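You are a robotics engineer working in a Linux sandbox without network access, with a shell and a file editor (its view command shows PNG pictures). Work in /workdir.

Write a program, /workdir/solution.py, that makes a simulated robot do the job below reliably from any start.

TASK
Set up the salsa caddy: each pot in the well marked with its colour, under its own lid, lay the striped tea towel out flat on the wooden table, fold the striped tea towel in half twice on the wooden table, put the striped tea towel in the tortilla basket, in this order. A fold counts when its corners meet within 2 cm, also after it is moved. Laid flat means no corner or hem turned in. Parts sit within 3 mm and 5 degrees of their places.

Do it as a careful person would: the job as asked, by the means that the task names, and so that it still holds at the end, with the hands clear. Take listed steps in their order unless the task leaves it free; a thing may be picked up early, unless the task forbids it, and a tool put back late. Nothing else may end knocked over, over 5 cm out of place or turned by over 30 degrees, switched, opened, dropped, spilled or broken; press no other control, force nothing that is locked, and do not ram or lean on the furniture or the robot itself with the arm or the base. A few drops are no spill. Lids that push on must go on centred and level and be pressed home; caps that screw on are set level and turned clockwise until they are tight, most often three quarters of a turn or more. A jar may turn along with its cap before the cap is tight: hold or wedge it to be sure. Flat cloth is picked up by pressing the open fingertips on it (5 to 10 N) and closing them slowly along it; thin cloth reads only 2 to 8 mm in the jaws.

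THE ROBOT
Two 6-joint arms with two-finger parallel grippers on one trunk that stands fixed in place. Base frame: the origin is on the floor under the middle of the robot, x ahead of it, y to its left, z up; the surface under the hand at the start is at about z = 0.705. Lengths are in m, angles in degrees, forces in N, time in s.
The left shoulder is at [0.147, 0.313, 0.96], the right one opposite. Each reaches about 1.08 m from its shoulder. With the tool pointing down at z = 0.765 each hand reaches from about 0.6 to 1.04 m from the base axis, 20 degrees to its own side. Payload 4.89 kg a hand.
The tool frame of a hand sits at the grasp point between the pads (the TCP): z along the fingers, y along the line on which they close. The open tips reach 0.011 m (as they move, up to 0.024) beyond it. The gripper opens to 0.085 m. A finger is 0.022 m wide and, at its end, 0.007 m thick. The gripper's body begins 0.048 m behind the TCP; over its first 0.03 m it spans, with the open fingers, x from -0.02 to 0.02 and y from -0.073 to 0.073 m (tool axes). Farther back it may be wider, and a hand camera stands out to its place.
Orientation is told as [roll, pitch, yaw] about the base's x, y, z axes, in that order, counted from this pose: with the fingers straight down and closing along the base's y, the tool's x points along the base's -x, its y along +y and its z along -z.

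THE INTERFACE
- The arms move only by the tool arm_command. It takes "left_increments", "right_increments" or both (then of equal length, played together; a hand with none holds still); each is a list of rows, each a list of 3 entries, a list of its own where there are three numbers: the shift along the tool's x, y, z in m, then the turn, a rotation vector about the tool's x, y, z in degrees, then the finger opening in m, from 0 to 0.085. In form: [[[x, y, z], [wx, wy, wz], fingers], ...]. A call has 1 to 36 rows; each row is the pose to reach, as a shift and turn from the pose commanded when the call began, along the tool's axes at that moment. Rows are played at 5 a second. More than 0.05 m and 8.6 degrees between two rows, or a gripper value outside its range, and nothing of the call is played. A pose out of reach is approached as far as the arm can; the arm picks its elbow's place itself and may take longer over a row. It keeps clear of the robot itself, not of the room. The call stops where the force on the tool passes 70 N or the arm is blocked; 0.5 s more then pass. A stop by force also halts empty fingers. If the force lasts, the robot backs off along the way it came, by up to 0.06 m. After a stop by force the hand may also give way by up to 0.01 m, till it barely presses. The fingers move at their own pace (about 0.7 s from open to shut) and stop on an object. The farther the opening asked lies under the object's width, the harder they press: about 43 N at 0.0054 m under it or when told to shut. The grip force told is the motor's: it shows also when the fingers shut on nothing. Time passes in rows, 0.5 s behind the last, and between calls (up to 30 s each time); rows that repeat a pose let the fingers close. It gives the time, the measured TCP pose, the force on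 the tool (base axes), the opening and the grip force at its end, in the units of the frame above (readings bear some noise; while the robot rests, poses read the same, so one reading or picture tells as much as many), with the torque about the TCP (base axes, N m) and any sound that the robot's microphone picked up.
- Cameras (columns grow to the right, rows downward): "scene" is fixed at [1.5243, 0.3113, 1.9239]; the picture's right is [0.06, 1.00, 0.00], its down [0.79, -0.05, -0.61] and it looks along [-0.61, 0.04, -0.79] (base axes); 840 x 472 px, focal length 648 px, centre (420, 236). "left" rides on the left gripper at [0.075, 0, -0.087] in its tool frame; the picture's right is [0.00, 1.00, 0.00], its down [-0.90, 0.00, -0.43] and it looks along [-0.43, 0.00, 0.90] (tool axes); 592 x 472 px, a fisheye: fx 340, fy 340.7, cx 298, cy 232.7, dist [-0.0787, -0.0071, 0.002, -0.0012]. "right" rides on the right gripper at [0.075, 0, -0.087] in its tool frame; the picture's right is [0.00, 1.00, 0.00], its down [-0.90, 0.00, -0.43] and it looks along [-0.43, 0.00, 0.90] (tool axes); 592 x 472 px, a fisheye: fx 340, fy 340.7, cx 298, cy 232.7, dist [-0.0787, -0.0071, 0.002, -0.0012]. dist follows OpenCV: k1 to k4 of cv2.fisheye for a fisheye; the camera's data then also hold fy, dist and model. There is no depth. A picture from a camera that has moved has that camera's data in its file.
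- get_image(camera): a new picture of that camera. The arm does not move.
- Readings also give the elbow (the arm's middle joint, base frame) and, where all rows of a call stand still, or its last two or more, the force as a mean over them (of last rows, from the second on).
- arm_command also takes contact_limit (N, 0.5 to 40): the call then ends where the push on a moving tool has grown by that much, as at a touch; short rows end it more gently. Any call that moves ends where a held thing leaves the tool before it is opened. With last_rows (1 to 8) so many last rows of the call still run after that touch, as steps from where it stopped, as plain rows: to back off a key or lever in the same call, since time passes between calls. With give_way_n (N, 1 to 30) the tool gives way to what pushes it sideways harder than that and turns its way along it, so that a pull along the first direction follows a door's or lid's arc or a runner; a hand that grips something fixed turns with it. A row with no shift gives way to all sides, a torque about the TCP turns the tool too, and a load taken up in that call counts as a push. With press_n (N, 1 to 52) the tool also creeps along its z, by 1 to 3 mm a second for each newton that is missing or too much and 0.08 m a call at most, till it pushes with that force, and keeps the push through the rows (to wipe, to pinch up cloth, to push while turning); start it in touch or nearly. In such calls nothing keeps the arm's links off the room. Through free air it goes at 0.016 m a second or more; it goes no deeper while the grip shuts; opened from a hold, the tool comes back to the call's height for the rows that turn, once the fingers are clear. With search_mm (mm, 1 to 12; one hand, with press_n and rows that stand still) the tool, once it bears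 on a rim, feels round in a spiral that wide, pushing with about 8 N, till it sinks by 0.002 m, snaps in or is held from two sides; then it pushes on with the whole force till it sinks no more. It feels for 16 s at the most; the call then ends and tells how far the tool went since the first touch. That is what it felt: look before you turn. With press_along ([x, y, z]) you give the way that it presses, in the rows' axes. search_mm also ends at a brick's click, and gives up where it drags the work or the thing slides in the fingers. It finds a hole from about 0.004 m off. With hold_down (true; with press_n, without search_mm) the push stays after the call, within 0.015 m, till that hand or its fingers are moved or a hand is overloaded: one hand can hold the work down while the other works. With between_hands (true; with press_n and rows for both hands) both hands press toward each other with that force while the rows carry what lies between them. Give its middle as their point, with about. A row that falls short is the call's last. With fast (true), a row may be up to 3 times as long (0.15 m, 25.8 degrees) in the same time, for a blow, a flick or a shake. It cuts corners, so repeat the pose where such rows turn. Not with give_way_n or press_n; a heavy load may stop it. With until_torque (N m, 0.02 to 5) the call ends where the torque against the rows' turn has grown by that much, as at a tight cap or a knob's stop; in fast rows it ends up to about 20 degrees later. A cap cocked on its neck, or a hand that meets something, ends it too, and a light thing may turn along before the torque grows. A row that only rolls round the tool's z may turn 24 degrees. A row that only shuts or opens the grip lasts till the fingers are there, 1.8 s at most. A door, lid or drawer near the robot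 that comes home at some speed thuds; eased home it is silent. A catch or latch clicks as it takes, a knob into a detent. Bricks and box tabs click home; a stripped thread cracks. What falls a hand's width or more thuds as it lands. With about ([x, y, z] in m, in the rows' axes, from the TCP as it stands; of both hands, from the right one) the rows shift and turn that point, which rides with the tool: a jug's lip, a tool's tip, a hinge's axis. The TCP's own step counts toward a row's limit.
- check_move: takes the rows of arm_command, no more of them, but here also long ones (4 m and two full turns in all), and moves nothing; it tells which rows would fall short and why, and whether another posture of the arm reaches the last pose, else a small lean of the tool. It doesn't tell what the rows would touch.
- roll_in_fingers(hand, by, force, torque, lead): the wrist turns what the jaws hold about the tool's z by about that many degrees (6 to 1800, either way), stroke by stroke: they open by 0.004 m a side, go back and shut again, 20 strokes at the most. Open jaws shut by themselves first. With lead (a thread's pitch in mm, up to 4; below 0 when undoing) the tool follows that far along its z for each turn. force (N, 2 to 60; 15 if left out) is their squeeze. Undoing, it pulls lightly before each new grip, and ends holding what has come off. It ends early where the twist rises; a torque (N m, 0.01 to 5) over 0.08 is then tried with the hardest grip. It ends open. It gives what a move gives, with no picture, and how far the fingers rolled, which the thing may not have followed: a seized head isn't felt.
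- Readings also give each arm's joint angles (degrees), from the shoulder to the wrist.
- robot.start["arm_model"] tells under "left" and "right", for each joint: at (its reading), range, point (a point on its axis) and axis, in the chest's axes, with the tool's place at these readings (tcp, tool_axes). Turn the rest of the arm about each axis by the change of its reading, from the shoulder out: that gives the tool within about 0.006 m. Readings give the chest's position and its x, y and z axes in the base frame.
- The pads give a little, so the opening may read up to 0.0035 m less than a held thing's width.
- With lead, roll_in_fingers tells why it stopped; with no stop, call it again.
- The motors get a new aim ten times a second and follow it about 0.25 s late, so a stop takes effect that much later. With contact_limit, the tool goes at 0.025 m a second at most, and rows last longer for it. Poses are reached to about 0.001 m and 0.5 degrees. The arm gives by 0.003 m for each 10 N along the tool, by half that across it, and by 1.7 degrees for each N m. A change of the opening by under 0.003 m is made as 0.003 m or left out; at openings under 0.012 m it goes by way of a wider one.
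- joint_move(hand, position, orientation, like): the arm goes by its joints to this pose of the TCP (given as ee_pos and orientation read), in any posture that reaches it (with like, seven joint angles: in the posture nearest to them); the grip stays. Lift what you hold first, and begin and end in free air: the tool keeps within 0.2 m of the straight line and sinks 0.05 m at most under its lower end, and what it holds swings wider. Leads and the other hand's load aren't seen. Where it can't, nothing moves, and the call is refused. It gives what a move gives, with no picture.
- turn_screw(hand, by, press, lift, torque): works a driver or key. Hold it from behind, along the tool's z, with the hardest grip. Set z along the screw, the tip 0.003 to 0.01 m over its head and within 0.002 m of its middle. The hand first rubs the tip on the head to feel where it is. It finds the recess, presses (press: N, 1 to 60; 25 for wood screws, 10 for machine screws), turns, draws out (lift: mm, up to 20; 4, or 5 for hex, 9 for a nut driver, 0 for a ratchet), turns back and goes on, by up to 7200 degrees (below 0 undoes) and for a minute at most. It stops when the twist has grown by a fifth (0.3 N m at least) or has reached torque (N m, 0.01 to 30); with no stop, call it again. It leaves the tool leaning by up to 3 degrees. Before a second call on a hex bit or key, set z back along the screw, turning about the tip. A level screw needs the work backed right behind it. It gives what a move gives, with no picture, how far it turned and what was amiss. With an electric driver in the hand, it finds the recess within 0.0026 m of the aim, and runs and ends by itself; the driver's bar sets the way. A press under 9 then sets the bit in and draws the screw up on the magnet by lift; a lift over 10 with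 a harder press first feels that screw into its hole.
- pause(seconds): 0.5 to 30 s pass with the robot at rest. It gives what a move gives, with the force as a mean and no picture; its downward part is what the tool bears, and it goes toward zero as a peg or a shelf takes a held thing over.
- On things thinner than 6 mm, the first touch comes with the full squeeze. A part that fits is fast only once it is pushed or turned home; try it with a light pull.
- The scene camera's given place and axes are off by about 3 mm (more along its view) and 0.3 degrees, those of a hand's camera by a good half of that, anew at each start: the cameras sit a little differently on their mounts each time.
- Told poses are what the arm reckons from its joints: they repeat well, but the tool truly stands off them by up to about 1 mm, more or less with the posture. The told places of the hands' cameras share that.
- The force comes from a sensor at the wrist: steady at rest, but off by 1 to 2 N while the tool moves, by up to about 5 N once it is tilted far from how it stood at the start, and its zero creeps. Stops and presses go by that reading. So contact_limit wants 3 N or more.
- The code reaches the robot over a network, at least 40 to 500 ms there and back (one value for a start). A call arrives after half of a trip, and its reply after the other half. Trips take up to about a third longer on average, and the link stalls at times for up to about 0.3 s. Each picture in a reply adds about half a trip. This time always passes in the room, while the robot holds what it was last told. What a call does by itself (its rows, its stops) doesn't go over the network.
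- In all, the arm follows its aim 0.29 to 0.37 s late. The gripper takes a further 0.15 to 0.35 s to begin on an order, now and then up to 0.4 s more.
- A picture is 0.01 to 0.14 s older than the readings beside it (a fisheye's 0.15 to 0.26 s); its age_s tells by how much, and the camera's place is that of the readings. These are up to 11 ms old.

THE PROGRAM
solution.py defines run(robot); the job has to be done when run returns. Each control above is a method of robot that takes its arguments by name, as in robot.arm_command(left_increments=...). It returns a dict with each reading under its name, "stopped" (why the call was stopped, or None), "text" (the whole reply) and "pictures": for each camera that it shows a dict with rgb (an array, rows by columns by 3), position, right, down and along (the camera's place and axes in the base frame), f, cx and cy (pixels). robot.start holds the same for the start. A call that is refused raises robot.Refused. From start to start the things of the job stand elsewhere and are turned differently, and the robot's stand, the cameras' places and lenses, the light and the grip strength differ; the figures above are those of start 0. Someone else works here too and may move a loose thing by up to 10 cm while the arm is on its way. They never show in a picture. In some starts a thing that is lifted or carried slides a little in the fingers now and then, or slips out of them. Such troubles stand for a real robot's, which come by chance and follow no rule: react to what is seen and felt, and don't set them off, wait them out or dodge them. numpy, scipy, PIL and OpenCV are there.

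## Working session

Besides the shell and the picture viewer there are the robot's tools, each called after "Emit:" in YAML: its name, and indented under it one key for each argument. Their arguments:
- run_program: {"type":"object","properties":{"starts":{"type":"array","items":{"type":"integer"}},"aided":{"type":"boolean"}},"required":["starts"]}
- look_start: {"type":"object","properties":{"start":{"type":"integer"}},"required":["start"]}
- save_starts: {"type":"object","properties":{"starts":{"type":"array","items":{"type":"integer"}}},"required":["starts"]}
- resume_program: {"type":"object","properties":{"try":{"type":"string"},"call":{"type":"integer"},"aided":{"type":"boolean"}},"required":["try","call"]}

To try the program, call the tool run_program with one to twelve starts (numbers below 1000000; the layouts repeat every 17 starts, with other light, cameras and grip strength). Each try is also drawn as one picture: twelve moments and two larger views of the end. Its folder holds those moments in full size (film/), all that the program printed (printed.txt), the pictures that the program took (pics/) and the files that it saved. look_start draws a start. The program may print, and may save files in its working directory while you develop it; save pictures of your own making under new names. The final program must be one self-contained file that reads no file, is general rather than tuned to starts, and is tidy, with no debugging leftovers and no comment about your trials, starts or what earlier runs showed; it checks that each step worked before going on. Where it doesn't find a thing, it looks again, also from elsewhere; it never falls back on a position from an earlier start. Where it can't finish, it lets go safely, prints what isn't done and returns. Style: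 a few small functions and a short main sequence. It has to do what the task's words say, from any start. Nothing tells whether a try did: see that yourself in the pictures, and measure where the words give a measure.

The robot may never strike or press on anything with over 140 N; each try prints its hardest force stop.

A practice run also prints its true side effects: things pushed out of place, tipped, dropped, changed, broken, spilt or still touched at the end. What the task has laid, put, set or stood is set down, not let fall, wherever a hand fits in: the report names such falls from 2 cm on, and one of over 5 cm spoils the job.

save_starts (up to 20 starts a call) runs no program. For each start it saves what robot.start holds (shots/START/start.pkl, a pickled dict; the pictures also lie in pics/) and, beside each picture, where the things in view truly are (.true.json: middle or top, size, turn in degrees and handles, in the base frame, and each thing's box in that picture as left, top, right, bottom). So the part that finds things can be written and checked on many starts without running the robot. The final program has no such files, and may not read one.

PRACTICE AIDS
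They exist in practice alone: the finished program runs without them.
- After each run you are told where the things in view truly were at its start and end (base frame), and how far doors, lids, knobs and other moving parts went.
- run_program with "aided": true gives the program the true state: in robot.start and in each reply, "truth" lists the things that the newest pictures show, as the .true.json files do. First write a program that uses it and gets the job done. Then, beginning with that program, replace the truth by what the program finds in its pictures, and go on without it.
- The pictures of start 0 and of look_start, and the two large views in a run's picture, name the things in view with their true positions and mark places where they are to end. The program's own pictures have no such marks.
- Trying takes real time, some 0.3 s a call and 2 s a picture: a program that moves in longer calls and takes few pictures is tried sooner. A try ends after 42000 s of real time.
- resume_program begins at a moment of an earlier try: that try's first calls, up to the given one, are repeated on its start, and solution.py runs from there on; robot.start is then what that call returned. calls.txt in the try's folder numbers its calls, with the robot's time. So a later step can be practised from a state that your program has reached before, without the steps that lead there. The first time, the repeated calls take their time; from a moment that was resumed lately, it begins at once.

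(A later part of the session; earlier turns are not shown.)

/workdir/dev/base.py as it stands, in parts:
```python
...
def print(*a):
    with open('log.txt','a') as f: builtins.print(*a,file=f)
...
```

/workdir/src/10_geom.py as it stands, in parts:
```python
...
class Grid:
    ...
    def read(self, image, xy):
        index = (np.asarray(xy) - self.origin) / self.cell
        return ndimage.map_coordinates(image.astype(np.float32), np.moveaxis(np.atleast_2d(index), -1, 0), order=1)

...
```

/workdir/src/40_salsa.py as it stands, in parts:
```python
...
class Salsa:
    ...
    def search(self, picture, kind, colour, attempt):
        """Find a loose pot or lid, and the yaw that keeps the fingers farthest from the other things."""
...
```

View /workdir/viz/a.png

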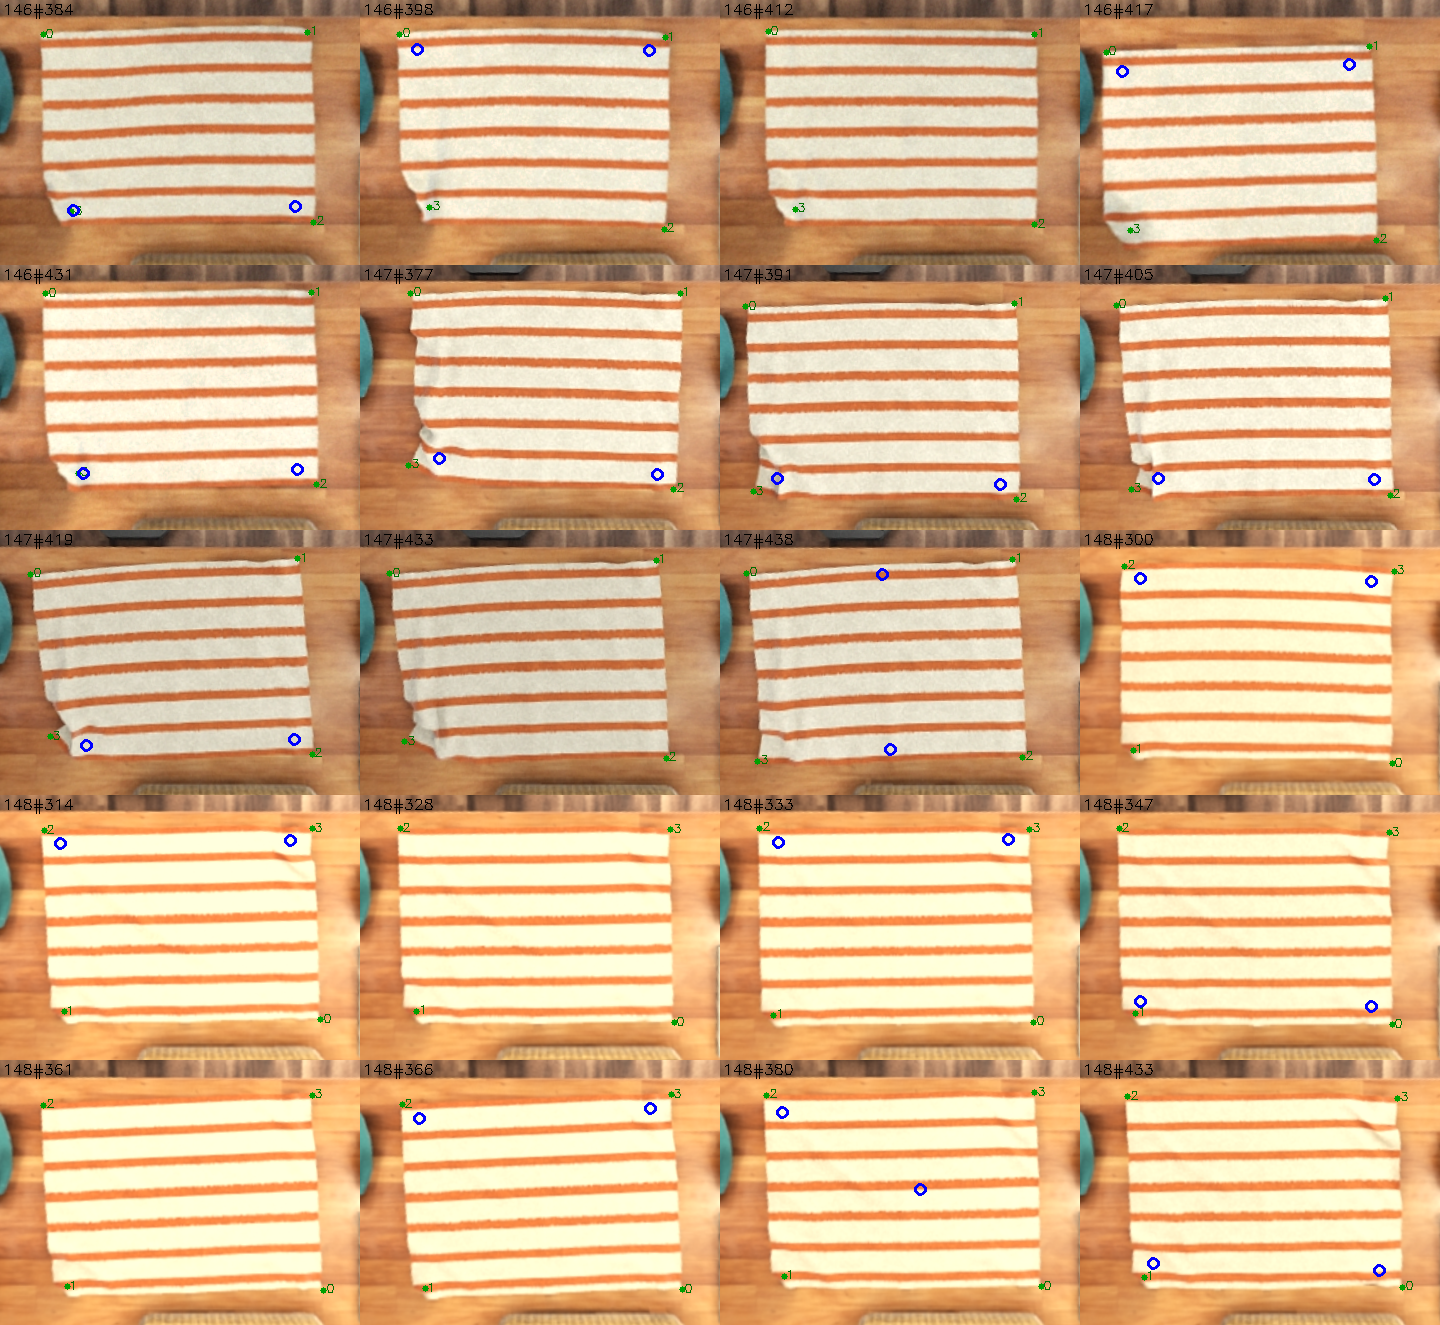

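```bash
cd /workdir && cat > t58.py <<'E'
import sys,glob,re,json,numpy as np
def C(l): return np.array(json.loads(re.search(r'(\[\[.*\]\])',l)[1]))
def P(l): return np.array(json.loads(re.search(r' [lr] (\[.*?\])',l)[1]))
I=lambda v: str(np.rint(1000*np.asarray(v)).astype(int).tolist()).replace(' ','')
sides=lambda c: I([np.linalg.norm((c[i]-c[(i+1)%4])[:2]) for i in range(4)])
for run in sys.argv[1:]:
  for d in sorted(glob.glob(f'runs/{run}_start*')):
    try: L=open(d+'/log.txt').read().split('\n')
    except: continue
    last=None; st=0
    for i,l in enumerate(L):
        if 'TOWEL' in l: last=C(l)
        m=re.match(r'#(\d+) t=\S+ ([lr]) ',l)
        if m: n=int(m[1])
        if l.startswith('LOOK'):
            if st: print(out,'->',sides(last),'z',I(last[k,2]-.705),'moved',I((last[k]-c[k])[:2]),I((last[(k+2)%4]-c[(k+2)%4])[:2]),l[5:].split('] [')[1]); st=0
            look=l
        if l.startswith('DO stroke'): st=1; c=last; n0=n
        if st==1 and m and 'contact_limit' in l:
            k=np.linalg.norm((c-P(l))[:,:2],axis=1).argmin(); st=2
            out=f"{d[5:8]}:{d.split('start')[1]}#{n0} c{k} {'far' if c[k,0]>c[:,0].mean() else 'near'} {look[5:].split('] [')[1]} {sides(c)} z{I(c[k,2]-.705)} hand z{I(P(l)[2]-.705)} {'STOP' if 'stopped' in l else ''} F{re.search(r'F=(\S+)',l)[1]}"
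E
python3 t58.py 089 080 075; grep -n "TOWEL\|^#" runs/089_start148/log.txt | awk -F'#' '{print}' | sed -n '/#25[0-9] /,/#300 /p' | cut -c1-150 | grep TOWEL | cut -d: -f2- | head -50
```

```text
089:138#378 c1 near 0.5, 0.6, 0.6, 1.3 [419,303,430,311] z15 hand z29  F[0.1,0.3,0.3] -> [422,306,430,311] z 14 moved [-3,3] [0,0] 0.5, 0.9, 0.6, 0.7
089:143#392 c3 far 0.7, 1.4, 0.9, 1.1 [415,301,417,294] z1 hand z29  F[-0.9,-0.4,0.8] -> [415,301,417,294] z 1 moved [0,0] [0,0] 0.6, 1.6, 0.9, 1.4
089:144#330 c3 near 0.6, 0.7, 0.9, 1.4 [422,317,432,304] z1 hand z29  F[-1.2,-0.5,-0.6] -> [422,317,433,310] z 1 moved [-6,1] [0,0] 0.6, 0.8, 0.8, 1.1
089:145#216 c3 far 0.8, 1.3, 0.9, 0.7 [433,312,426,303] z18 hand z28  F[0.0,0.0,0.0] -> [433,312,432,312] z 14 moved [9,-6] [0,0] 0.8, 0.7, 0.8, 0.7
089:146#411 c3 far 0.6, 1.4, 0.8, 0.8 [426,305,384,287] z3 hand z28  F[-0.2,-0.1,-0.8] -> [422,310,394,288] z 2 moved [35,-42] [21,-42] 1.8, 2.1, 0.8, 0.5
089:147#432 c3 far 0.8, 1.7, 0.8, 0.6 [427,317,419,270] z5 hand z29  F[-0.4,-0.6,1.3] -> [427,317,424,302] z 11 moved [32,-6] [0,0] 0.7, 0.7, 0.7, 0.8
089:148#190 c3 far 0.6, 1.6, 0.8, 0.7 [430,313,412,296] z1 hand z29  F[0.5,0.9,0.2] -> [430,313,415,298] z 1 moved [2,-3] [0,0] 0.6, 1.7, 0.7, 0.8
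089:148#327 c1 far 0.6, 1.4, 0.8, 0.9 [412,293,432,309] z1 hand z28  F[0.1,-0.2,0.0] -> [416,300,432,309] z 1 moved [7,-4] [0,0] 0.5, 1.6, 1.0, 0.8
089:148#360 c1 far 0.5, 1.7, 0.7, 0.7 [410,293,430,313] z1 hand z29  F[0.5,0.3,-0.2] -> [411,297,430,313] z 1 moved [4,-1] [0,0] 0.6, 2.0, 0.8, 0.7
089:148#446 c1 far 0.6, 2.2, 0.8, 0.7 [411,293,430,311] z1 hand z28  F[-0.2,0.1,-0.3] -> [411,294,430,311] z 1 moved [1,0] [0,0] 0.6, 2.2, 0.6, 0.7
075:75#387 c3 near 1.2, 1.9, 2.1, 0.6 [403,295,419,230] z10 hand z28  F[0.5,1.1,0.2] -> [403,296,420,239] z 10 moved [-10,-2] [1,-1] 1.1, 1.9, 2.0, 0.6
075:79#234 c3 far 0.6, 2.3, 0.8, 0.7 [427,311,397,284] z1 hand z28  F[-0.2,-0.1,0.3] -> [427,311,397,284] z 1 moved [0,0] [0,0] 0.7, 2.4, 0.9, 0.7
075:79#267 c3 far 0.6, 2.2, 0.7, 0.4 [431,302,398,282] z1 hand z30  F[0.0,-0.2,-0.1] -> [431,302,399,282] z 1 moved [0,-1] [0,0] 0.6, 2.3, 0.9, 0.6
075:79#395 c3 far 0.7, 2.6, 0.9, 1.0 [415,309,397,285] z1 hand z27  F[0.2,-0.2,0.0] -> [415,309,397,285] z 1 moved [0,0] [0,0] 0.6, 2.6, 0.8, 0.9
075:80#98 c3 far 0.5, 1.2, 0.8, 0.7 [405,315,430,279] z1 hand z29  F[-0.9,1.1,-0.2] -> [363,317,418,291] z 1 moved [60,-42] [33,-62] 0.8, 1.4, 0.6, 0.6
075:83#378 c3 near 2.8, 0.8, 0.8, 0.8 [424,309,424,280] z11 hand z30  F[-0.2,1.2,0.8] -> [424,309,422,282] z 11 moved [-2,2] [0,0] 2.9, 0.6, 0.8, 0.9
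075:84#95 c3 far 0.6, 1.5, 0.8, 0.7 [435,314,417,293] z1 hand z29  F[-0.6,0.0,0.0] -> [435,314,417,293] z 1 moved [0,0] [0,0] 0.5, 1.4, 0.6, 0.9
075:84#128 c3 far 0.6, 1.2, 0.8, 0.8 [430,310,427,304] z1 hand z29  F[-0.5,-0.6,0.6] -> [430,311,431,311] z 1 moved [6,-4] [0,0] 0.5, 0.8, 0.8, 0.8
075:84#394 c3 near 2.1, 0.7, 0.9, 0.7 [416,302,406,282] z11 hand z29  F[-0.3,-0.4,0.3] -> [416,302,421,296] z 19 moved [-16,-15] [0,0] 1.3, 0.6, 1.0, 0.7
075:85#98 c3 far 0.6, 1.4, 0.6, 0.7 [430,316,425,294] z2 hand z28  F[-0.2,0.1,0.0] -> [430,316,425,300] z 2 moved [15,-11] [8,-13] 0.5, 1.4, 0.7, 0.7
075:85#131 c3 far 0.6, 1.6, 0.9, 0.7 [431,313,420,284] z6 hand z28  F[-0.5,0.5,0.5] -> [429,314,417,290] z 4 moved [48,-33] [19,-55] 0.6, 1.3, 0.8, 0.6
   TOWEL [[0.48,0.044,0.706],[0.466,0.064,0.708],[0.491,0.04,0.715],[0.487,0.047,0.718]] open 0.26 top 0.726
   TOWEL [[0.48,0.044,0.706],[0.466,0.064,0.707],[0.492,0.039,0.712],[0.486,0.046,0.718]] open 0.26 top 0.726
   TOWEL [[0.48,0.044,0.706],[0.466,0.064,0.706],[0.492,0.039,0.712],[0.486,0.046,0.718]] open 0.26 top 0.726
   TOWEL [[0.481,0.045,0.706],[0.467,0.06,0.707],[0.493,0.048,0.71],[0.49,0.049,0.718]] open 0.25 top 0.729
   TOWEL [[0.481,0.04,0.706],[0.468,0.059,0.707],[0.493,0.044,0.71],[0.49,0.045,0.719]] open 0.25 top 0.73
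   TOWEL [[0.48,0.039,0.706],[0.467,0.059,0.709],[0.492,0.048,0.73],[0.489,0.044,0.719]] open 0.25 top 0.755
   TOWEL [[0.558,0.337,0.771],[0.521,0.302,0.995],[0.493,0.3,1.218],[0.548,0.366,0.864]] open 0.1 top 1.254
   TOWEL [[0.605,0.254,0.706],[0.715,-0.072,0.706],[0.654,-0.065,0.917],[0.655,0.178,0.723]] open 0.36 top 0.939
   TOWEL [[0.605,0.254,0.706],[0.715,-0.072,0.706],[0.653,-0.064,0.917],[0.655,0.178,0.723]] open 0.36 top 0.939
   TOWEL [[0.605,0.255,0.706],[0.715,-0.072,0.706],[0.653,-0.064,0.917],[0.655,0.177,0.723]] open 0.36 top 0.939
   TOWEL [[0.595,0.242,0.706],[0.715,-0.072,0.706],[0.653,-0.064,0.917],[0.662,0.175,0.732]] open 0.35 top 0.939
   TOWEL [[0.595,0.241,0.706],[0.715,-0.072,0.706],[0.653,-0.064,0.917],[0.661,0.176,0.735]] open 0.34 top 0.939
   TOWEL [[0.591,0.237,0.724],[0.715,-0.072,0.706],[0.653,-0.064,0.917],[0.657,0.169,0.755]] open 0.33 top 0.939
   TOWEL [[0.594,0.338,1.002],[0.596,0.07,0.784],[0.584,-0.006,1.007],[0.667,0.288,0.996]] open 0.26 top 1.03
   TOWEL [[0.594,0.401,1.001],[0.625,0.079,0.807],[0.583,-0.069,1.007],[0.582,0.25,0.797]] open 0.22 top 1.03
   TOWEL [[0.483,0.398,0.717],[0.709,0.08,0.706],[0.472,-0.067,0.722],[0.709,0.257,0.716]] open 0.52 top 0.745
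   TOWEL [[0.504,0.388,0.706],[0.709,0.08,0.706],[0.493,-0.05,0.706],[0.709,0.257,0.716]] open 0.52 top 0.736
   TOWEL [[0.501,0.424,0.706],[0.696,0.076,0.706],[0.477,-0.105,0.706],[0.697,0.253,0.716]] open 0.53 top 0.734
   TOWEL [[0.515,0.416,0.706],[0.694,0.069,0.706],[0.465,-0.097,0.706],[0.695,0.246,0.715]] open 0.57 top 0.732
   TOWEL [[0.515,0.416,0.706],[0.694,0.069,0.706],[0.464,-0.097,0.706],[0.695,0.246,0.715]] open 0.57 top 0.732
   TOWEL [[0.531,0.417,0.706],[0.7,0.069,0.706],[0.464,-0.096,0.706],[0.695,0.246,0.715]] open 0.57 top 0.731
   TOWEL [[0.531,0.417,0.707],[0.7,0.069,0.706],[0.464,-0.096,0.706],[0.695,0.246,0.715]] open 0.57 top 0.731
   TOWEL [[0.537,0.403,0.706],[0.686,0.091,0.705],[0.469,-0.097,0.706],[0.695,0.246,0.715]] open 0.55 top 0.728
   TOWEL [[0.542,0.396,0.707],[0.686,0.089,0.706],[0.471,-0.098,0.706],[0.695,0.246,0.715]] open 0.54 top 0.727
   TOWEL [[0.544,0.393,0.729],[0.684,0.099,0.728],[0.473,-0.098,0.706],[0.695,0.246,0.715]] open 0.53 top 0.753
   TOWEL [[0.649,0.335,1.038],[0.635,0.024,1.038],[0.6,-0.053,0.803],[0.652,0.345,0.821]] open 0.26 top 1.064
   TOWEL [[0.649,0.357,1.039],[0.635,0.001,1.038],[0.587,-0.047,0.796],[0.624,0.369,0.816]] open 0.21 top 1.063
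   TOWEL [[0.772,0.355,0.72],[0.762,0.004,0.723],[0.466,-0.051,0.708],[0.469,0.381,0.706]] open 0.92 top 0.747
   TOWEL [[0.751,0.34,0.706],[0.737,0.015,0.706],[0.466,-0.051,0.708],[0.469,0.381,0.706]] open 0.89 top 0.732
   TOWEL [[0.775,0.381,0.706],[0.757,-0.039,0.706],[0.462,-0.05,0.707],[0.469,0.381,0.706]] open 1.0 top 0.714
   TOWEL [[0.777,0.378,0.706],[0.755,-0.036,0.706],[0.461,-0.05,0.707],[0.469,0.381,0.706]] open 1.0 top 0.713
```

```bash
cd /workdir; ls; wc -l src/*.py; cat build.py; cat dev/cfg.py; cat dev/full.py; cat dev/log.py
```

```text
build.py
chk.py
crop.py
dev
m.py
mock.py
montage.py
pics
runs
seq.py
shots
solution.py
src
start0
t1.py
t10.py
t11.py
t12.py
t13.py
t14.py
t15.py
t16.py
t17.py
t18.py
t19.py
t2.py
t20.py
t21.py
t22.py
t23.py
t24.py
t25.py
t26.py
t27.py
t28.py
t29.py
t3.py
t30.py
t31.py
t32.py
t33.py
t34.py
t35.py
t36.py
t37.py
t38.py
t39.py
t4.py
t40.py
t41.py
t42.py
t43.py
t44.py
t45.py
t46.py
t47.py
t48.py
t49.py
t5.py
t50.py
t51.py
t52.py
t53.py
t54.py
t55.py
t56.py
t57.py
t58.py
t6.py
t7.py
t8.py
t9.py
tr.py
v.py
viz
x.sh
z.py
zr.py
zs.py
zz.py
  165 src/10_geom.py
  109 src/20_arms.py
  133 src/30_ware.py
  158 src/40_salsa.py
  266 src/50_see_towel.py
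  430 src/60_towel.py
   16 src/70_main.py
 1277 total
import sys,glob
files=[f for f in sorted(glob.glob('src/*.py'))]+sys.argv[1:]
open('solution.py','w').write(''.join(open(f).read() for f in files))
compile(open('solution.py').read(),'solution.py','exec')

LIMIT = 9000
TOWEL_ONLY = lambda s: False
AGAIN = True

# dev wrapper: logs every call, reports truth at the checks; TOWEL_ONLY starts skip the pots; AGAIN repeats the towel
_run = run
def run(robot):
    robot = Logged(robot); report(robot)
    if TOWEL_ONLY(START): Salsa.set_up = Salsa.survey
    if AGAIN:
        once = Towel.put_away
        def put_away(self):
            while True:
                once(self); print('ACCEPTED'); builtins.print('ok', end=' ')
                if time.time() - robot.t0 > LIMIT - 2700: return
                self.fetch(self.look_in_basket())
        Towel.put_away = put_away
    try: _run(robot)
    except TimeUp: builtins.print('TIME UP at', robot.n)


import builtins, os, time
START = int(os.getcwd().split('start')[-1].split('_')[0]) if 'start' in os.getcwd().split('/')[-1] else -1
def print(*a):
    with open('log.txt', 'a') as f: builtins.print(*a, file=f)
def r3(v, n=3): return np.round(np.asarray(v, float), n).tolist()
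LIMIT = 3600
class TimeUp(Exception): pass
class Logged:
    def __init__(s, r): s.r = r; s.start = r.start; s.Refused = r.Refused; s.truth = {}; s.n = 0; s.last = None; s.t0 = time.time(); s.keep(r.start)
    def keep(s, r):
        if 'truth' in r: s.truth = r['truth']
    def things(s, n): return [t for t in s.truth if t['name'] == n]
    def tell(s):
        for t in s.things('striped tea towel'):
            line = f"   TOWEL {t['own_corners']} open {t['lies_open']} top {t['top_z']}".replace(', ', ',')
            if line != s.last: print(line); s.last = line
    def __getattr__(s, name):
        def call(**k):
            if time.time() - s.t0 > LIMIT: raise TimeUp
            r = getattr(s.r, name)(**k); s.n += 1; s.keep(r)
            if name == 'get_image':
                print(f"#{s.n} PIC {k['camera']}")
                if 'truth' in r:
                    import json; json.dump(r['truth'], open(f'truth{s.n:03d}.json', 'w'))
            else:
                for h in SIDE:
                    if h + '_increments' in k or name != 'arm_command':
                        o = {a: b for a, b in k.items() if 'incr' not in a}
                        print(f"#{s.n} t={r['t']:.0f}/{time.time()-s.t0:.0f} {h[0]} {r[h+'_ee_pos']} o={r[h+'_orientation']} F={r[h+'_ft_force']} w={r[h+'_opening']} g={r[h+'_grasp_force']} {o or ''} {(r['stopped'] or '')[:150]}".replace(', ', ','))
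            s.text = r.get('text'); s.tell()
            return r
        return call
```

```bash
cd /workdir; cat src/60_towel.py
```

```text
# ---------------------------------------------------------------- handling the towel

PINCH, TOUCH = 0.04, TABLE + 0.026          # the opening for a pinch; the TCP's height with the fingertips on the table
OTHER = {'left': 'right', 'right': 'left'}
Fold = namedtuple('Fold', 'before opening lean rest tilt bend leave')
Fold.__doc__ = """The towel's size before; the far hand's opening and its lean away from the near one; where the hands set
the fold down, from the middle of the table's edge, and how tilted; how far they bend its crest back, so that it stays
standing; where they then go, ahead and up."""
FOLDS = (Fold(np.array([WIDE, LONG]), opening=PINCH, lean=0, rest=(0.245, 0), tilt=0, bend=0, leave=(0.035, 0.008)),
         Fold(np.array([LONG / 2, WIDE]), opening=0.048, lean=12, rest=(0.19, -0.03), tilt=12, bend=35, leave=(0.008, 0.048)))
PATIENCE = 2200                             # seconds on the robot's clock after which nothing is begun anew
PACKET = np.array([WIDE / 2, LONG / 2])


def at_both_ends(fold, half, *poses, opening=None):
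    """Waypoints for the hands at the ends of a fold, from poses (middle, height, heading, tilt) of it."""
    return {hand: [To(at(xy + side * half * ray(angle), TOUCH + rise), angle, opening,
                      chain([0, tilt, 0], max(side, 0) * fold.lean * at(ray(angle + 90), 0)))
                   for xy, rise, angle, tilt in poses] for hand, side in SIDE.items()}


class Towel:
    """Works on the towel in the room between the table's edge, the caddy and the basket."""

    def __init__(self, arms, caddy):
        wells = np.array(list(caddy.wells.values()))
        self.arms, self.holding, self.crest, self.top_hem = arms, set(), None, None
        self.edge, self.y = wells[:, 0].mean() - 0.14, wells[:, 1].min() - 0.33
        self.edge = self.find_edge()
        self.basket = self.find_basket(np.array([self.edge + 0.46, self.y + 0.07]))
        self.home = self.basket.middle

    # looking

    def aside(self, hand):
        return To(at((self.edge + 0.12, self.y + 0.42 * SIDE[hand]), 1.08), 0, OPEN)

    def view(self, xy, z=TABLE + 0.455, yaw=0):
        self.arms.move({'left': [To(at(xy, z), yaw, OPEN)], 'right': [self.aside('right')]})
        return self.arms.picture('left')

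    def room(self):
        return Grid((self.edge, self.edge + 0.36), (self.y - 0.275, self.y + 0.275), 0.002)

    def look(self):
        """The towel on the table; it is fetched there if it lies in the basket."""
        for shift in ((0, 0), (0, 0), (0.05, 0.1), (0.05, -0.1)):
            cloth = Cloth(self.view(np.add((self.edge + 0.175, self.y), shift)), self.room())
            if cloth.area > 0.008:
                return cloth
            self.fetch(self.look_in_basket())
        raise GiveUp('the towel is not to be seen')

    def look_in_basket(self):
        middle = self.basket.middle
        return Cloth(self.view((min(middle[0] + 0.01, 0.83), middle[1]), TABLE + 0.3), Grid.around(middle, 0.2, 0.002), TABLE + 0.008)

    def look_closely(self):
        """The whole of the folded towel."""
        cloth = self.look()
        return Cloth(self.view(cloth.box().middle + (0.02, 0), TABLE + 0.3), self.room()).whole()

    def find_edge(self):
        for shift in (0, -0.08, 0.08):
            edge = find_table_edge(self.view((self.edge + 0.175 + shift, self.y)))
            if edge:
                return edge + 0.004
        raise GiveUp("the table's edge is not to be seen")

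    def find_basket(self, near):
        for shift in ((0, 0), (-0.05, 0.15), (-0.05, -0.15)):
            basket = find_basket(self.view(near + shift - (0.04, 0), TABLE + 0.345), near + shift)
            if basket:
                return basket._replace(middle=basket.middle + 0.002)
        raise GiveUp('the tortilla basket is not to be seen')

    # moving the basket

    def slide_basket(self, goal):
        """Take the basket by its left wall and slide it to a place, square to the table's edge."""
        arms, wall = self.arms, (BASKET[1] + 0.006) / 2
        for _ in range(5):
            middle, angle, _ = self.basket
            print('BASKET', r3(middle - goal), angle)
            if np.linalg.norm(middle - goal) < 0.012 and abs(angle) < 4:
                return
            grasp, end = at(middle + wall * ray(angle + 90), TABLE + 0.04), at(goal + (0, wall), TABLE + 0.04)
            lean = max(np.linalg.norm(lean_to_reach('left', position + 0.1 * UP)) for position in (grasp, end))
            arms.move({'left': [To(grasp + rise * UP, angle, 0.045, lean * at(ray(angle - 90), 0)) for rise in (0.1, 0.03)]})
            if not arms.move({'left': [arms.toward('left', grasp)]}, step=0.005, contact_limit=5):
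                arms.move({'left': [To(opening=0.002)]})
                if 0.003 < arms.opening('left') < 0.02:
                    arms.move({'left': [To(end, 0, lean=(0, -lean, 0))]}, step=0.012)
                    middle = goal
                arms.move({'left': [To(opening=0.03)]})
            arms.move({'left': [arms.above('left', 0.08)]})
            self.basket = self.find_basket(middle)
        raise GiveUp('the tortilla basket cannot be moved')

    def make_room(self):
        """Ease the basket back from its own place as far as the flat towel needs."""
        self.slide_basket(self.home + (np.clip(self.edge + 0.495 - self.home[0], 0, 0.035), 0))

    # taking hold, carrying and letting go

    def holds(self, hand):
        return self.arms.opening(hand) > 0.0002

    def carry(self, ways, step=0.035):
        if self.arms.move(ways, step) or not all(map(self.holds, self.holding)):
            raise Lost

    def hover(self, spots):
        """Bring the hands to just above {hand: waypoint}; those that come from afar come from higher up."""
        afar = any(np.linalg.norm(self.arms.position(hand)[:2] - spot.position[:2]) > 0.05 for hand, spot in spots.items())
        self.carry({hand: [spot._replace(position=at(spot.position, TOUCH + rise), opening=spot.opening or PINCH)
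                           for rise in (0.13, 0.04)[not afar:]] for hand, spot in spots.items()}, 0.045)

    def gather(self, spots, draw=0.0, force=6):
        """Shut the jaws on cloth at {hand: waypoint}; meanwhile the hands may draw inward, so that the inner fingers stay put."""
        arms = self.arms
        self.hover(spots)
        arms.move({hand: [arms.above(hand, -0.048)] for hand in spots}, step=0.005, contact_limit=4)
        if max(arms.position(hand)[2] for hand in spots) < TOUCH + 0.022:
            arms.move({hand: [To(), To()] for hand in spots}, press_n=force)
            arms.move({hand: [aim._replace(position=aim.position - share * draw * SIDE[hand] * at(ray(aim.yaw + 90), 0),
                                           opening=aim.opening + share * (0.012 - aim.opening)) for share in (1 / 3, 2 / 3, 1)]
                       for hand, aim in arms.aim.items() if hand in spots}, step=0.004, press_n=force)
            arms.move({hand: [arms.above(hand, 0.003)._replace(opening=0)] for hand in spots})

    def pinch(self, spots, draw=0.0, force=6):
        """Gather cloth and lift it a little; tells whether each of the hands holds some."""
        arms = self.arms
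        self.gather(spots, draw, force)
        arms.move({hand: [arms.above(hand, 0.03)] for hand in spots}, step=0.015)
        self.holding |= {hand for hand in spots if self.holds(hand) and arms.aim[hand].opening == 0}
        return self.holding >= set(spots)

    def abreast(self, span, *way, opening=None):
        """Waypoints (distance from the table's edge, height) for both hands, side by side."""
        return {hand: [To(at((max(self.edge + x, 0.31), self.y + span / 2 * side), TOUCH + rise), 0, opening) for x, rise in way]
                for hand, side in SIDE.items()}

    def stretch(self, height, most):
        """Hold the towel up between the hands and part them till it is taut; gives the span."""
        def span():
            return np.linalg.norm(self.arms.position('left') - self.arms.position('right'))
        self.carry(self.abreast(np.clip(span() - 0.015, 0.17, most), (0.18, height)))
        self.arms.move(self.abreast(most, (0.18, height)), step=0.005, contact_limit=3)
        if not all(map(self.holds, SIDE)):
            raise Lost
        print('   SPAN', r3(span() - 0.004))
        return span() - 0.004

    def spread(self, span, way, x):
        """Draw the stretched towel down onto the table. The pinched ends land moving inward, so that no tip
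        gets under them, and the opening fingers stroke them out again."""
        self.carry(self.abreast(span, *way, (x, 0.025)), 0.03)
        self.carry(self.abreast(span - 0.04, (x + np.copysign(0.02, way[-1][0] - x), 0.002)), 0.008)
        self.arms.move({hand: [To()] + out for hand, out in self.abreast(span + PINCH + 0.012, (x, 0.002), opening=PINCH).items()},
                       step=0.006, press_n=3)
        self.rise()

    def rise(self):
        self.arms.move({hand: [self.arms.above(hand, 0.09)] for hand in self.holding})
        self.holding = set()

    def let_go(self, hands):
        arms = self.arms
        for hand in hands:
            arms.move({hand: [To(opening=PINCH), arms.above(hand, max(0.9 - arms.position(hand)[2], 0)), self.aside(hand)]})
        self.holding -= set(hands)

    def put_down(self):
        """Lay whatever is still held down in the middle of the room and let go."""
        arms = self.arms
        self.holding = set(filter(self.holds, self.holding))
        self.let_go(sorted(set(SIDE) - self.holding))
        if self.holding:
            way = ((0.1, 1.0), (0.17, TOUCH + 0.015)) if len(self.holding) == 2 else ((-0.08, 1.15), (0.17, TOUCH + 0.015))
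            arms.move({hand: [To(at((self.edge + 0.16, self.y + y * SIDE[hand]), z), 0) for y, z in way] for hand in self.holding})
            arms.move({hand: [To(opening=PINCH)] for hand in self.holding})
            self.rise()

    def fetch(self, cloth):
        """Bring the towel from the basket back onto the table."""
        if cloth.area > 0.004:
            if self.pinch({'left': To(cloth.pinch_spot(self.basket.middle, [90], 0.008)[0], 0)}):
                self.arms.move({'left': [To(at(self.basket.middle, TABLE + 0.42))]})
            self.put_down()

    # laying it out flat

    def take_tip(self, cloth, tip, hand, attempt):
        """Pinch along the stripes or across them: a slanting pinch would crease the corner into a dog-ear."""
        angles = wrap(cloth.stripes(tip.point + 0.03 * tip.inward) + np.array([0, 90]), 180, heading(tip.inward))
        yaws = sorted(wrap(angles + 90 * SIDE[hand]), key=abs)
        yaws = [wrap(yaws[0], 180) if abs(yaws[0]) > 130 else yaws[0]] + [yaw for yaw in yaws[1:] if abs(yaw) < 110]
        xy, angle = cloth.pinch_spot(tip.point + 0.033 * tip.inward, np.add(yaws, 90), 0.004 + 0.003 * attempt)
        return self.pinch({hand: To(xy, angle - 90)}, force=6 + attempt)

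    def take_tail(self, holder):
        """Let the towel hang from one hand, trail its lowest corner over the table and take that with the other hand.
        Where it hangs short, it is trailed once more and lower."""
        hand, side, arms = OTHER[holder], SIDE[holder], self.arms
        start, path = np.array([self.edge + 0.08, self.y - 0.13 * side]), np.array([0.17, 0.35 * side])
        for way in (((0.3, 0.36), (0.75, 0.34), (1, 0.22)), ((0.1, 0.22), (0.45, 0.16), (0.8, 0.14), (0.95, 0.08))):
            self.carry({holder: [arms.above(holder, 0.15), To(at(start, TOUCH + 0.53), 0), To(), To()], hand: [self.aside(hand)]}, 0.045)
            self.carry({holder: [To(at(start + share * path, TOUCH + rise)) for share, rise in way]}, 0.03)
            for attempt in range(3):
                self.carry({hand: [To(at(start + (0.1, 0.03 * side), TABLE + 0.32), 0, OPEN)]}, 0.045)
                cloth = Cloth(arms.picture(hand), self.room())
                tip = cloth.area > 0.003 and min(cloth.tips(), key=lambda tip: unit(path) @ tip.point + 0.01 * np.clip(tip.flaw, 1, 3))
                print('   TAIL', tip and r3([np.linalg.norm(tip.point - arms.position(holder)[:2]), tip.flaw], 2))
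                if not tip or np.linalg.norm(tip.point - arms.position(holder)[:2]) < 0.2:
                    break
                if self.take_tip(cloth, tip, hand, attempt):
                    return
            self.carry({hand: [self.aside(hand)]}, 0.045)
        raise Lost

    def open_up(self, cloth, attempt):
        """Stretch the towel between opposite corners and lay it down, which brings a long hem to the top.
        A short span shows that the first hand has missed its corner, so that hand takes the new tail."""
        folded = any(map(cloth.whole().measures, (FOLDS[1].before, PACKET)))
        tips = sorted(cloth.tips(), key=lambda tip: tip.point.sum() if folded else np.clip(tip.flaw, 1, 2) + 3 * tip.bulk)
        tip = tips[attempt // 2 % len(tips)]
        holder = 'right' if tip.point[1] < cloth.points[:, 1].mean() else 'left'
        self.arms.move({OTHER[holder]: [self.aside(OTHER[holder])]})
        if not self.take_tip(cloth, tip, holder, attempt % 2):
            raise Lost
        self.take_tail(holder)
        span = self.stretch(0.31, 0.45)
        if span < 0.39:
            self.let_go([holder])
            self.take_tail(OTHER[holder])
            span = self.stretch(0.31, 0.45)
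        self.spread(span, [(0.4, 0.3)], 0.07)

    def lay_by_hem(self, hem):
        """Lift the towel by the ends of a long hem and draw it onto the table again, the same face up."""
        if not self.pinch({hand: To(getattr(hem, hand), heading(hem.left - hem.right) - 90) for hand in SIDE}, draw=0.017):
            raise Lost
        high = WIDE + 0.032
        span = self.stretch(high, LONG - 0.06)
        if hem.side > 0:
            self.spread(span, [(-0.04, high), (-0.04, high - 0.14)], WIDE - 0.006)
        else:
            self.spread(span, [(WIDE + 0.142, high)], 0.048)

    def stroke_out(self, cloth, corner):
        """Push a turned-in corner outward with the closed fingertips."""
        outward = unit(np.sign(corner - cloth.box().middle)) @ [ray(cloth.box().angle), ray(cloth.box().angle + 90)]
        hand = 'left' if outward[1] > 0 else 'right'
        start, yaw = corner - 0.07 * outward, wrap(heading(outward) - 90, 180)
        self.carry({hand: [To(at(start, TOUCH + rise), yaw, 0) for rise in (0.13, 0.005)], OTHER[hand]: [self.aside(OTHER[hand])]})
        self.arms.move({hand: [To(at(corner, TOUCH + 0.003))]}, step=0.005, contact_limit=5)
        self.arms.move({hand: [self.arms.above(hand, 0.09)]})

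    def flatten(self):
        """Lay the towel by a long hem till it is flat; open it up where no such hem shows or that does not help."""
        passes, failures, share = 0, 0, 0
        while self.arms.now['t'] < PATIENCE:
            cloth = self.look()
            whole = cloth.whole()
            print('LOOK', r3([whole.area / LONG / WIDE, whole.unevenness()], 2), r3([c.flaw for c in whole.corners()], 1), r3(whole.box().size))
            if whole.unevenness() < 1:
                return whole
            ears, hems, before, share = whole.dog_ears(), cloth.long_hems(), share, whole.area / LONG / WIDE
            stalled = passes > 7 or failures > 1 or passes and not failures and share < min(before + 0.05, 0.88)
            try:
                if ears and passes in (3, 6):
                    print('DO stroke', len(ears))
                    for corner in ears:
                        self.stroke_out(whole, corner)
                    passes += 1
                elif hems and not stalled:
                    hem = hems[(failures + (passes == 5)) % len(hems)]
                    print('DO hem', hem.side)
                    self.lay_by_hem(hem)
                    passes += 1
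                else:
                    print('DO open')
                    passes = 0
                    self.open_up(cloth, failures)
                failures = 0
            except Lost:
                print('LOST')
                failures += 1
                self.put_down()
        raise GiveUp('the towel does not lie flat')

    # folding and stowing

    def bare_hem(self, cloth):
        """A pinch mostly takes only the upper of two hems. Then draw that one back from the middle and smooth it out again.
        Gives the places on the lower one and on the first fold at which to lift the towel."""
        arms, (hem, spine), white = self.arms, cloth.halving_line((0, 0.013)), cloth.white_side()
        way, yaw = unit(spine - hem), heading(spine - hem)
        self.top_hem = WHITE_HEM if white[1] > 0 else 0
        print('   WHITE', r3(white))

        def on_middle(picture, point, inset):
            return find_step(picture, point + inset * way, white, 0.0045) - inset * way - 0.0015 * white

        def middle_of_hem(inset):
            picture = arms.picture('right')
            return on_middle(picture, find_step(picture, hem, way, 0.02), inset)

        self.hover({'right': To(hem + 0.02 * way, yaw, 0.032),
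                    'left': To(spine, yaw, FOLDS[1].opening, FOLDS[1].lean * at(ray(yaw + 90), 0))})
        spine, hem = on_middle(arms.picture('left'), spine, -0.01), middle_of_hem(0.016)
        self.gather({'right': To(hem + 0.02 * way, yaw, 0.032)}, force=5)
        print('TOP', arms.opening('right'), r3(hem, 4), r3(spine, 4))
        if not self.holds('right'):
            raise Lost
        if arms.opening('right') > 0.0034:
            self.holding = {'right'}
            return hem + 0.02 * way, spine
        arms.move({'right': [arms.above('right', 0.008), To(at(hem + 0.048 * way, TOUCH + 0.012))]}, step=0.005)
        hem = middle_of_hem(0.007)
        print('BOTTOM', r3(hem, 4))
        arms.move({'right': [To(at(hem + 0.047 * way, TOUCH + rise)) for rise in (0.012, 0.005)]}, step=0.005)
        arms.move({'right': [To(), To()]}, press_n=5)
        arms.move({'right': [To(opening=opening) for opening in (0.01, 0.026, 0.026)]}, press_n=5)
        arms.move({'right': [arms.above('right', 0.035)]})
        return hem + 0.0005 * way, spine

    def fold(self, line, fold):
        """Lift the towel by both ends of its middle line, so that the halves hang together. Turn it square to the
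        table's edge and draw it over that onto the table again, the fold ahead."""
        arms, (near, far) = self.arms, line
        middle, start, half = (near + far) / 2, heading(far - near), np.linalg.norm(far - near) / 2
        openings = {'right': PINCH, 'left': fold.opening}
        for shift in (0, 0.003, 0.006):
            spots = at_both_ends(fold, half, (middle + shift * ray(start), 0, start, 0))
            held = self.pinch({hand: spots[hand][0]._replace(opening=openings[hand]) for hand in SIDE if hand not in self.holding})
            print('GRIP', 1 + (fold is FOLDS[1]), arms.opening('right'), arms.opening('left'))
            if held:
                break
        else:
            raise Lost
        half = np.linalg.norm((arms.position('left') - arms.position('right'))[:2]) / 2
        high, rest = fold.before[1] / 2 + 0.035, np.add((self.edge, self.y), fold.rest)
        back = np.array([max(self.edge - 0.05, 0.3), rest[1]])
        aloft = [(middle + (back - middle) * share, high, start + (90 - start) * share, 0) for share in np.linspace(0, 1, 5)]
        self.carry(at_both_ends(fold, half - 0.0015, *aloft, (back, 0.07, 90, 0)), 0.025)
        down, bent = (rest, 0.008, 90, fold.tilt), (rest - (0.0004 * fold.bend, 0), 0.007, 90, fold.tilt - fold.bend)
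        self.carry(at_both_ends(fold, half - 0.0005, ((self.edge + 0.03, rest[1]), 0.03, 90, 0), (rest - (0.025, 0), 0.025, 90, fold.tilt),
                                down, *[bent, bent, down] * bool(fold.bend)), 0.02)
        arms.move({hand: [To(opening=0.02)] for hand in SIDE})
        arms.move(at_both_ends(fold, half, (rest + (fold.leave[0], 0), fold.leave[1], 90, fold.tilt)), step=0.012)
        self.rise()
        self.crest = rest, half

    def fold_and_check(self, cloth, fold, after):
        """Make a fold, again if the pinch failed, and check the shape that it leaves."""
        for _ in range(3):
            try:
                self.fold(cloth.halving_line((0.016, 0.016)) if fold is FOLDS[0] else self.bare_hem(cloth), fold)
            except Lost:
                print('LOST IN FOLD')
                self.put_down()
            cloth = self.look_closely()
            print('FOLDED', 1 + (fold is FOLDS[1]), r3(cloth.box().size), r3(cloth.area / cloth.box().size.prod(), 2))
            if cloth.measures(after, 0.013):
                return cloth
            if not cloth.measures(fold.before):
                break
        raise Lost

    def check_corners(self, cloth):
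        """Look at the four corners of the folded towel from the side as well, and make sure that they meet."""
        aslant = To(at(corners_of(cloth.box())[0] + (0.03, -0.02), TABLE + 0.12), 90, OPEN, (12, 0, 0))
        self.arms.move({'right': [aslant._replace(position=aslant.position + 0.1 * UP), aslant], 'left': [self.aside('left')]})
        gap = cloth.whole(layered=True).corner_gap(self.arms.picture('right'), self.top_hem)
        print('GAP', r3(gap))
        if gap > 0.017:
            raise Lost

    def take_again(self):
        """Take the ends of the last fold, which still stand up, by their faces. The fingers ahead do most of the closing."""
        arms, fold, (rest, half) = self.arms, FOLDS[1], self.crest

        def free_hands(ahead, rise, opening):
            ways = at_both_ends(fold, half, (rest + (ahead, 0), rise, 90, fold.tilt), opening=opening)
            return {hand: way for hand, way in ways.items() if hand not in self.holding}

        self.carry(free_hands(0.012, 0.12, 0.045), 0.045)
        for rise in (0.005, 0.002):
            self.carry(free_hands(0.012, 0.035, 0.045))
            arms.move(free_hands(0.012, rise, 0.045), step=0.005, contact_limit=6)
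            arms.move(free_hands(-0.002, rise, 0), step=0.004)
            self.holding = set(filter(self.holds, SIDE))
            print('AGAIN', rise, arms.opening('right'), arms.opening('left'))
            if len(self.holding) == 2:
                return
        raise Lost

    def stow(self):
        """Bring the basket up behind the folded towel, lift the fold over the rim and draw the rest in after it."""
        rest, half = self.crest
        self.slide_basket(rest + (0.173, 0))
        self.take_again()
        way = ((-0.16, 0.085, 0), (-0.07, 0.1, 0), (0.015, 0.085, -12), (0.045, 0.05, -17), (0.062, 0.014, -17))
        self.carry(at_both_ends(FOLDS[1], half - 0.0025, *[((self.basket.middle[0] + x, rest[1]), rise, 90, tilt) for x, rise, tilt in way]), 0.018)
        self.arms.move({hand: [To(opening=0.02)] for hand in SIDE})
        self.rise()
        cloth = self.look_in_basket().whole()
        print('FOLDED', 3, cloth.area and (r3(cloth.box().size), r3(cloth.area / cloth.box().size.prod(), 2), r3(cloth.box().middle - self.basket.middle)))
        if not cloth.measures(PACKET) or np.linalg.norm(cloth.box().middle - self.basket.middle) > 0.035:
            raise Lost
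        self.check_corners(cloth)

    def put_away(self):
        """Fold the flat towel twice and stow it; begin again from the flat towel whenever that goes wrong."""
        self.make_room()
        while self.arms.now['t'] < PATIENCE:
            try:
                cloth = self.fold_and_check(self.flatten(), FOLDS[0], FOLDS[1].before)
                self.check_corners(self.fold_and_check(cloth, FOLDS[1], PACKET))
                self.stow()
                return self.slide_basket(self.home)
            except Lost:
                print('LOST FOLD')
                self.put_down()
                self.make_room()
        raise GiveUp('the towel is not folded and in the basket')
```

```bash
cd /workdir; cat src/70_main.py; cat src/20_arms.py
```

```text
# ---------------------------------------------------------------- the job

def run(robot):
    arms, todo = Arms(robot), ['set up the salsa caddy', 'lay out, fold and stow the tea towel']
    try:
        arms.move({'right': [To([0.45, -0.25, 1.1], 0)], 'left': [To([0.575, 0.58, 1.05], 0)]})
        salsa = Salsa(arms)
        salsa.set_up()
        todo.pop(0)
        Towel(arms, salsa.caddy).put_away()
        print('The job is done.')
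    except GiveUp as reason:
        print(f"Stopped because {reason}. Not done: {'; '.join(todo)}.")
    arms.move({hand: [arms.above(hand, max(1.05 - arms.position(hand)[2], 0))] for hand in SIDE})


# ---------------------------------------------------------------- the arms

OPEN = 0.085
To = namedtuple('To', 'position yaw opening lean', defaults=(None, None, None, None))
To.__doc__ = """A waypoint. What is None stays as it is; without a lean the hand leans just enough to reach."""


def lean_to_reach(hand, position):
    """The least outward lean (a rotation vector) that brings a position within the arm's reach."""
    outward = position[:2] - (0.06, 0.42 * SIDE[hand])
    radius = np.sqrt(max(outward @ outward - 0.134 ** 2, 0))
    for angle in range(0, 61):
        cos, sin = ray(angle)
        if np.hypot(radius - 0.242 * sin - 0.1 * cos, position[2] + 0.242 * cos - 0.1 * sin - 0.96) < 0.8:
            break
    return angle * at(ray(heading(outward) - 90), 0)


class Arms:
    """Plays waypoints on one arm or both and keeps the latest readings."""

    def __init__(self, robot):
        self.robot, self.now = robot, dict(robot.start)
        self.aim = {hand: self.measured(hand, min(self.opening(hand), OPEN)) for hand in SIDE}
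        self.gains = {hand: colour_gains(robot.start['pictures'][hand]) for hand in SIDE}

    def position(self, hand):
        return np.array(self.now[hand + '_ee_pos'], float)

    def force(self, hand):
        return np.array(self.now[hand + '_ft_force'], float)

    def moment(self, hand):
        return np.array(self.now[hand + '_moment'], float)

    def opening(self, hand):
        return self.now[hand + '_opening']

    def axes(self, hand):
        roll, pitch, yaw = self.now[hand + '_orientation']
        return tool(yaw, roll, pitch)

    def measured(self, hand, opening):
        """The pose that the arm must be aiming at, from where it stands and how hard it pushes."""
        axes = self.axes(hand)
        lean = lean_between(-UP, axes[:, 2])
        push = max(0.0, -self.force(hand) @ axes[:, 2])
        position = self.position(hand) + axes[:, 2] * 0.0003 * push * (push > 2.5)
        return To(position, heading(turn(-lean) @ -axes[:, 0]), opening, lean)

    def rows(self, ways, step):
        """The same number of poses for each hand, so that the hands pass their waypoints together."""
        rows, last = {hand: [] for hand in ways}, {hand: self.aim[hand] for hand in ways}
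        for index in range(max(map(len, ways.values()))):
            goals, count = {}, 1
            for hand, way in ways.items():
                goal, old = way[index] if index < len(way) else To(), last[hand]
                if goal.position is not None and goal.lean is None:
                    goal = goal._replace(lean=lean_to_reach(hand, np.asarray(goal.position)))
                goals[hand] = goal = To(*(o if g is None else np.asarray(g, float) for o, g in zip(old, goal)))
                angle = np.hypot(goal.yaw - old.yaw, np.linalg.norm(goal.lean - old.lean))
                count = max(count, int(np.ceil(max(np.linalg.norm(goal.position - old.position) / step, angle / 8))))
            for hand, goal in goals.items():
                rows[hand] += [To(*(o + (g - o) * k / count for o, g in zip(last[hand], goal)))
                               for k in range(1, count + 1)]
            last = goals
        return rows

    def increments(self, hand, poses):
        start = self.aim[hand]
        back = (turn(start.lean) @ tool(start.yaw)).T
        return [[(back @ (pose.position - start.position)).tolist(),
                 Rotation.from_matrix(back @ turn(pose.lean) @ tool(pose.yaw)).as_rotvec(degrees=True).tolist(),
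                 float(np.clip(pose.opening, 0, OPEN))] for pose in poses]

    def move(self, ways, step=0.045, **options):
        """Play {hand: waypoints}; tells why the move stopped early, if it did."""
        rows = self.rows(ways, step)
        for first in range(0, max(map(len, rows.values())), 36):
            part = {hand: poses[first:first + 36] for hand, poses in rows.items()}
            try:
                reply = self.robot.arm_command(**{hand + '_increments': self.increments(hand, poses)
                                                  for hand, poses in part.items()}, **options)
            except self.robot.Refused as refusal:
                print('REFUSED', refusal)
                return f'refused: {refusal}'
            self.now.update(reply)
            stopped = reply['stopped']
            for hand, poses in part.items():
                found = self.measured(hand, poses[-1].opening)
                astray = np.linalg.norm(found.position - poses[-1].position)
                self.aim[hand] = found if astray > 0.0025 or reply['stopped'] or 'press_n' in options else poses[-1]
                if astray > 0.02 and not options:
                    stopped = stopped or 'fell short'
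            if stopped:
                return stopped
        return None

    def toward(self, hand, position):
        """The waypoint that shifts the hand without turning it."""
        return To(position, lean=self.aim[hand].lean)

    def above(self, hand, rise):
        return self.toward(hand, self.aim[hand].position + rise * UP)

    def picture(self, hand):
        return balanced(self.robot.get_image(camera=hand)['pictures'][hand], self.gains[hand])
```

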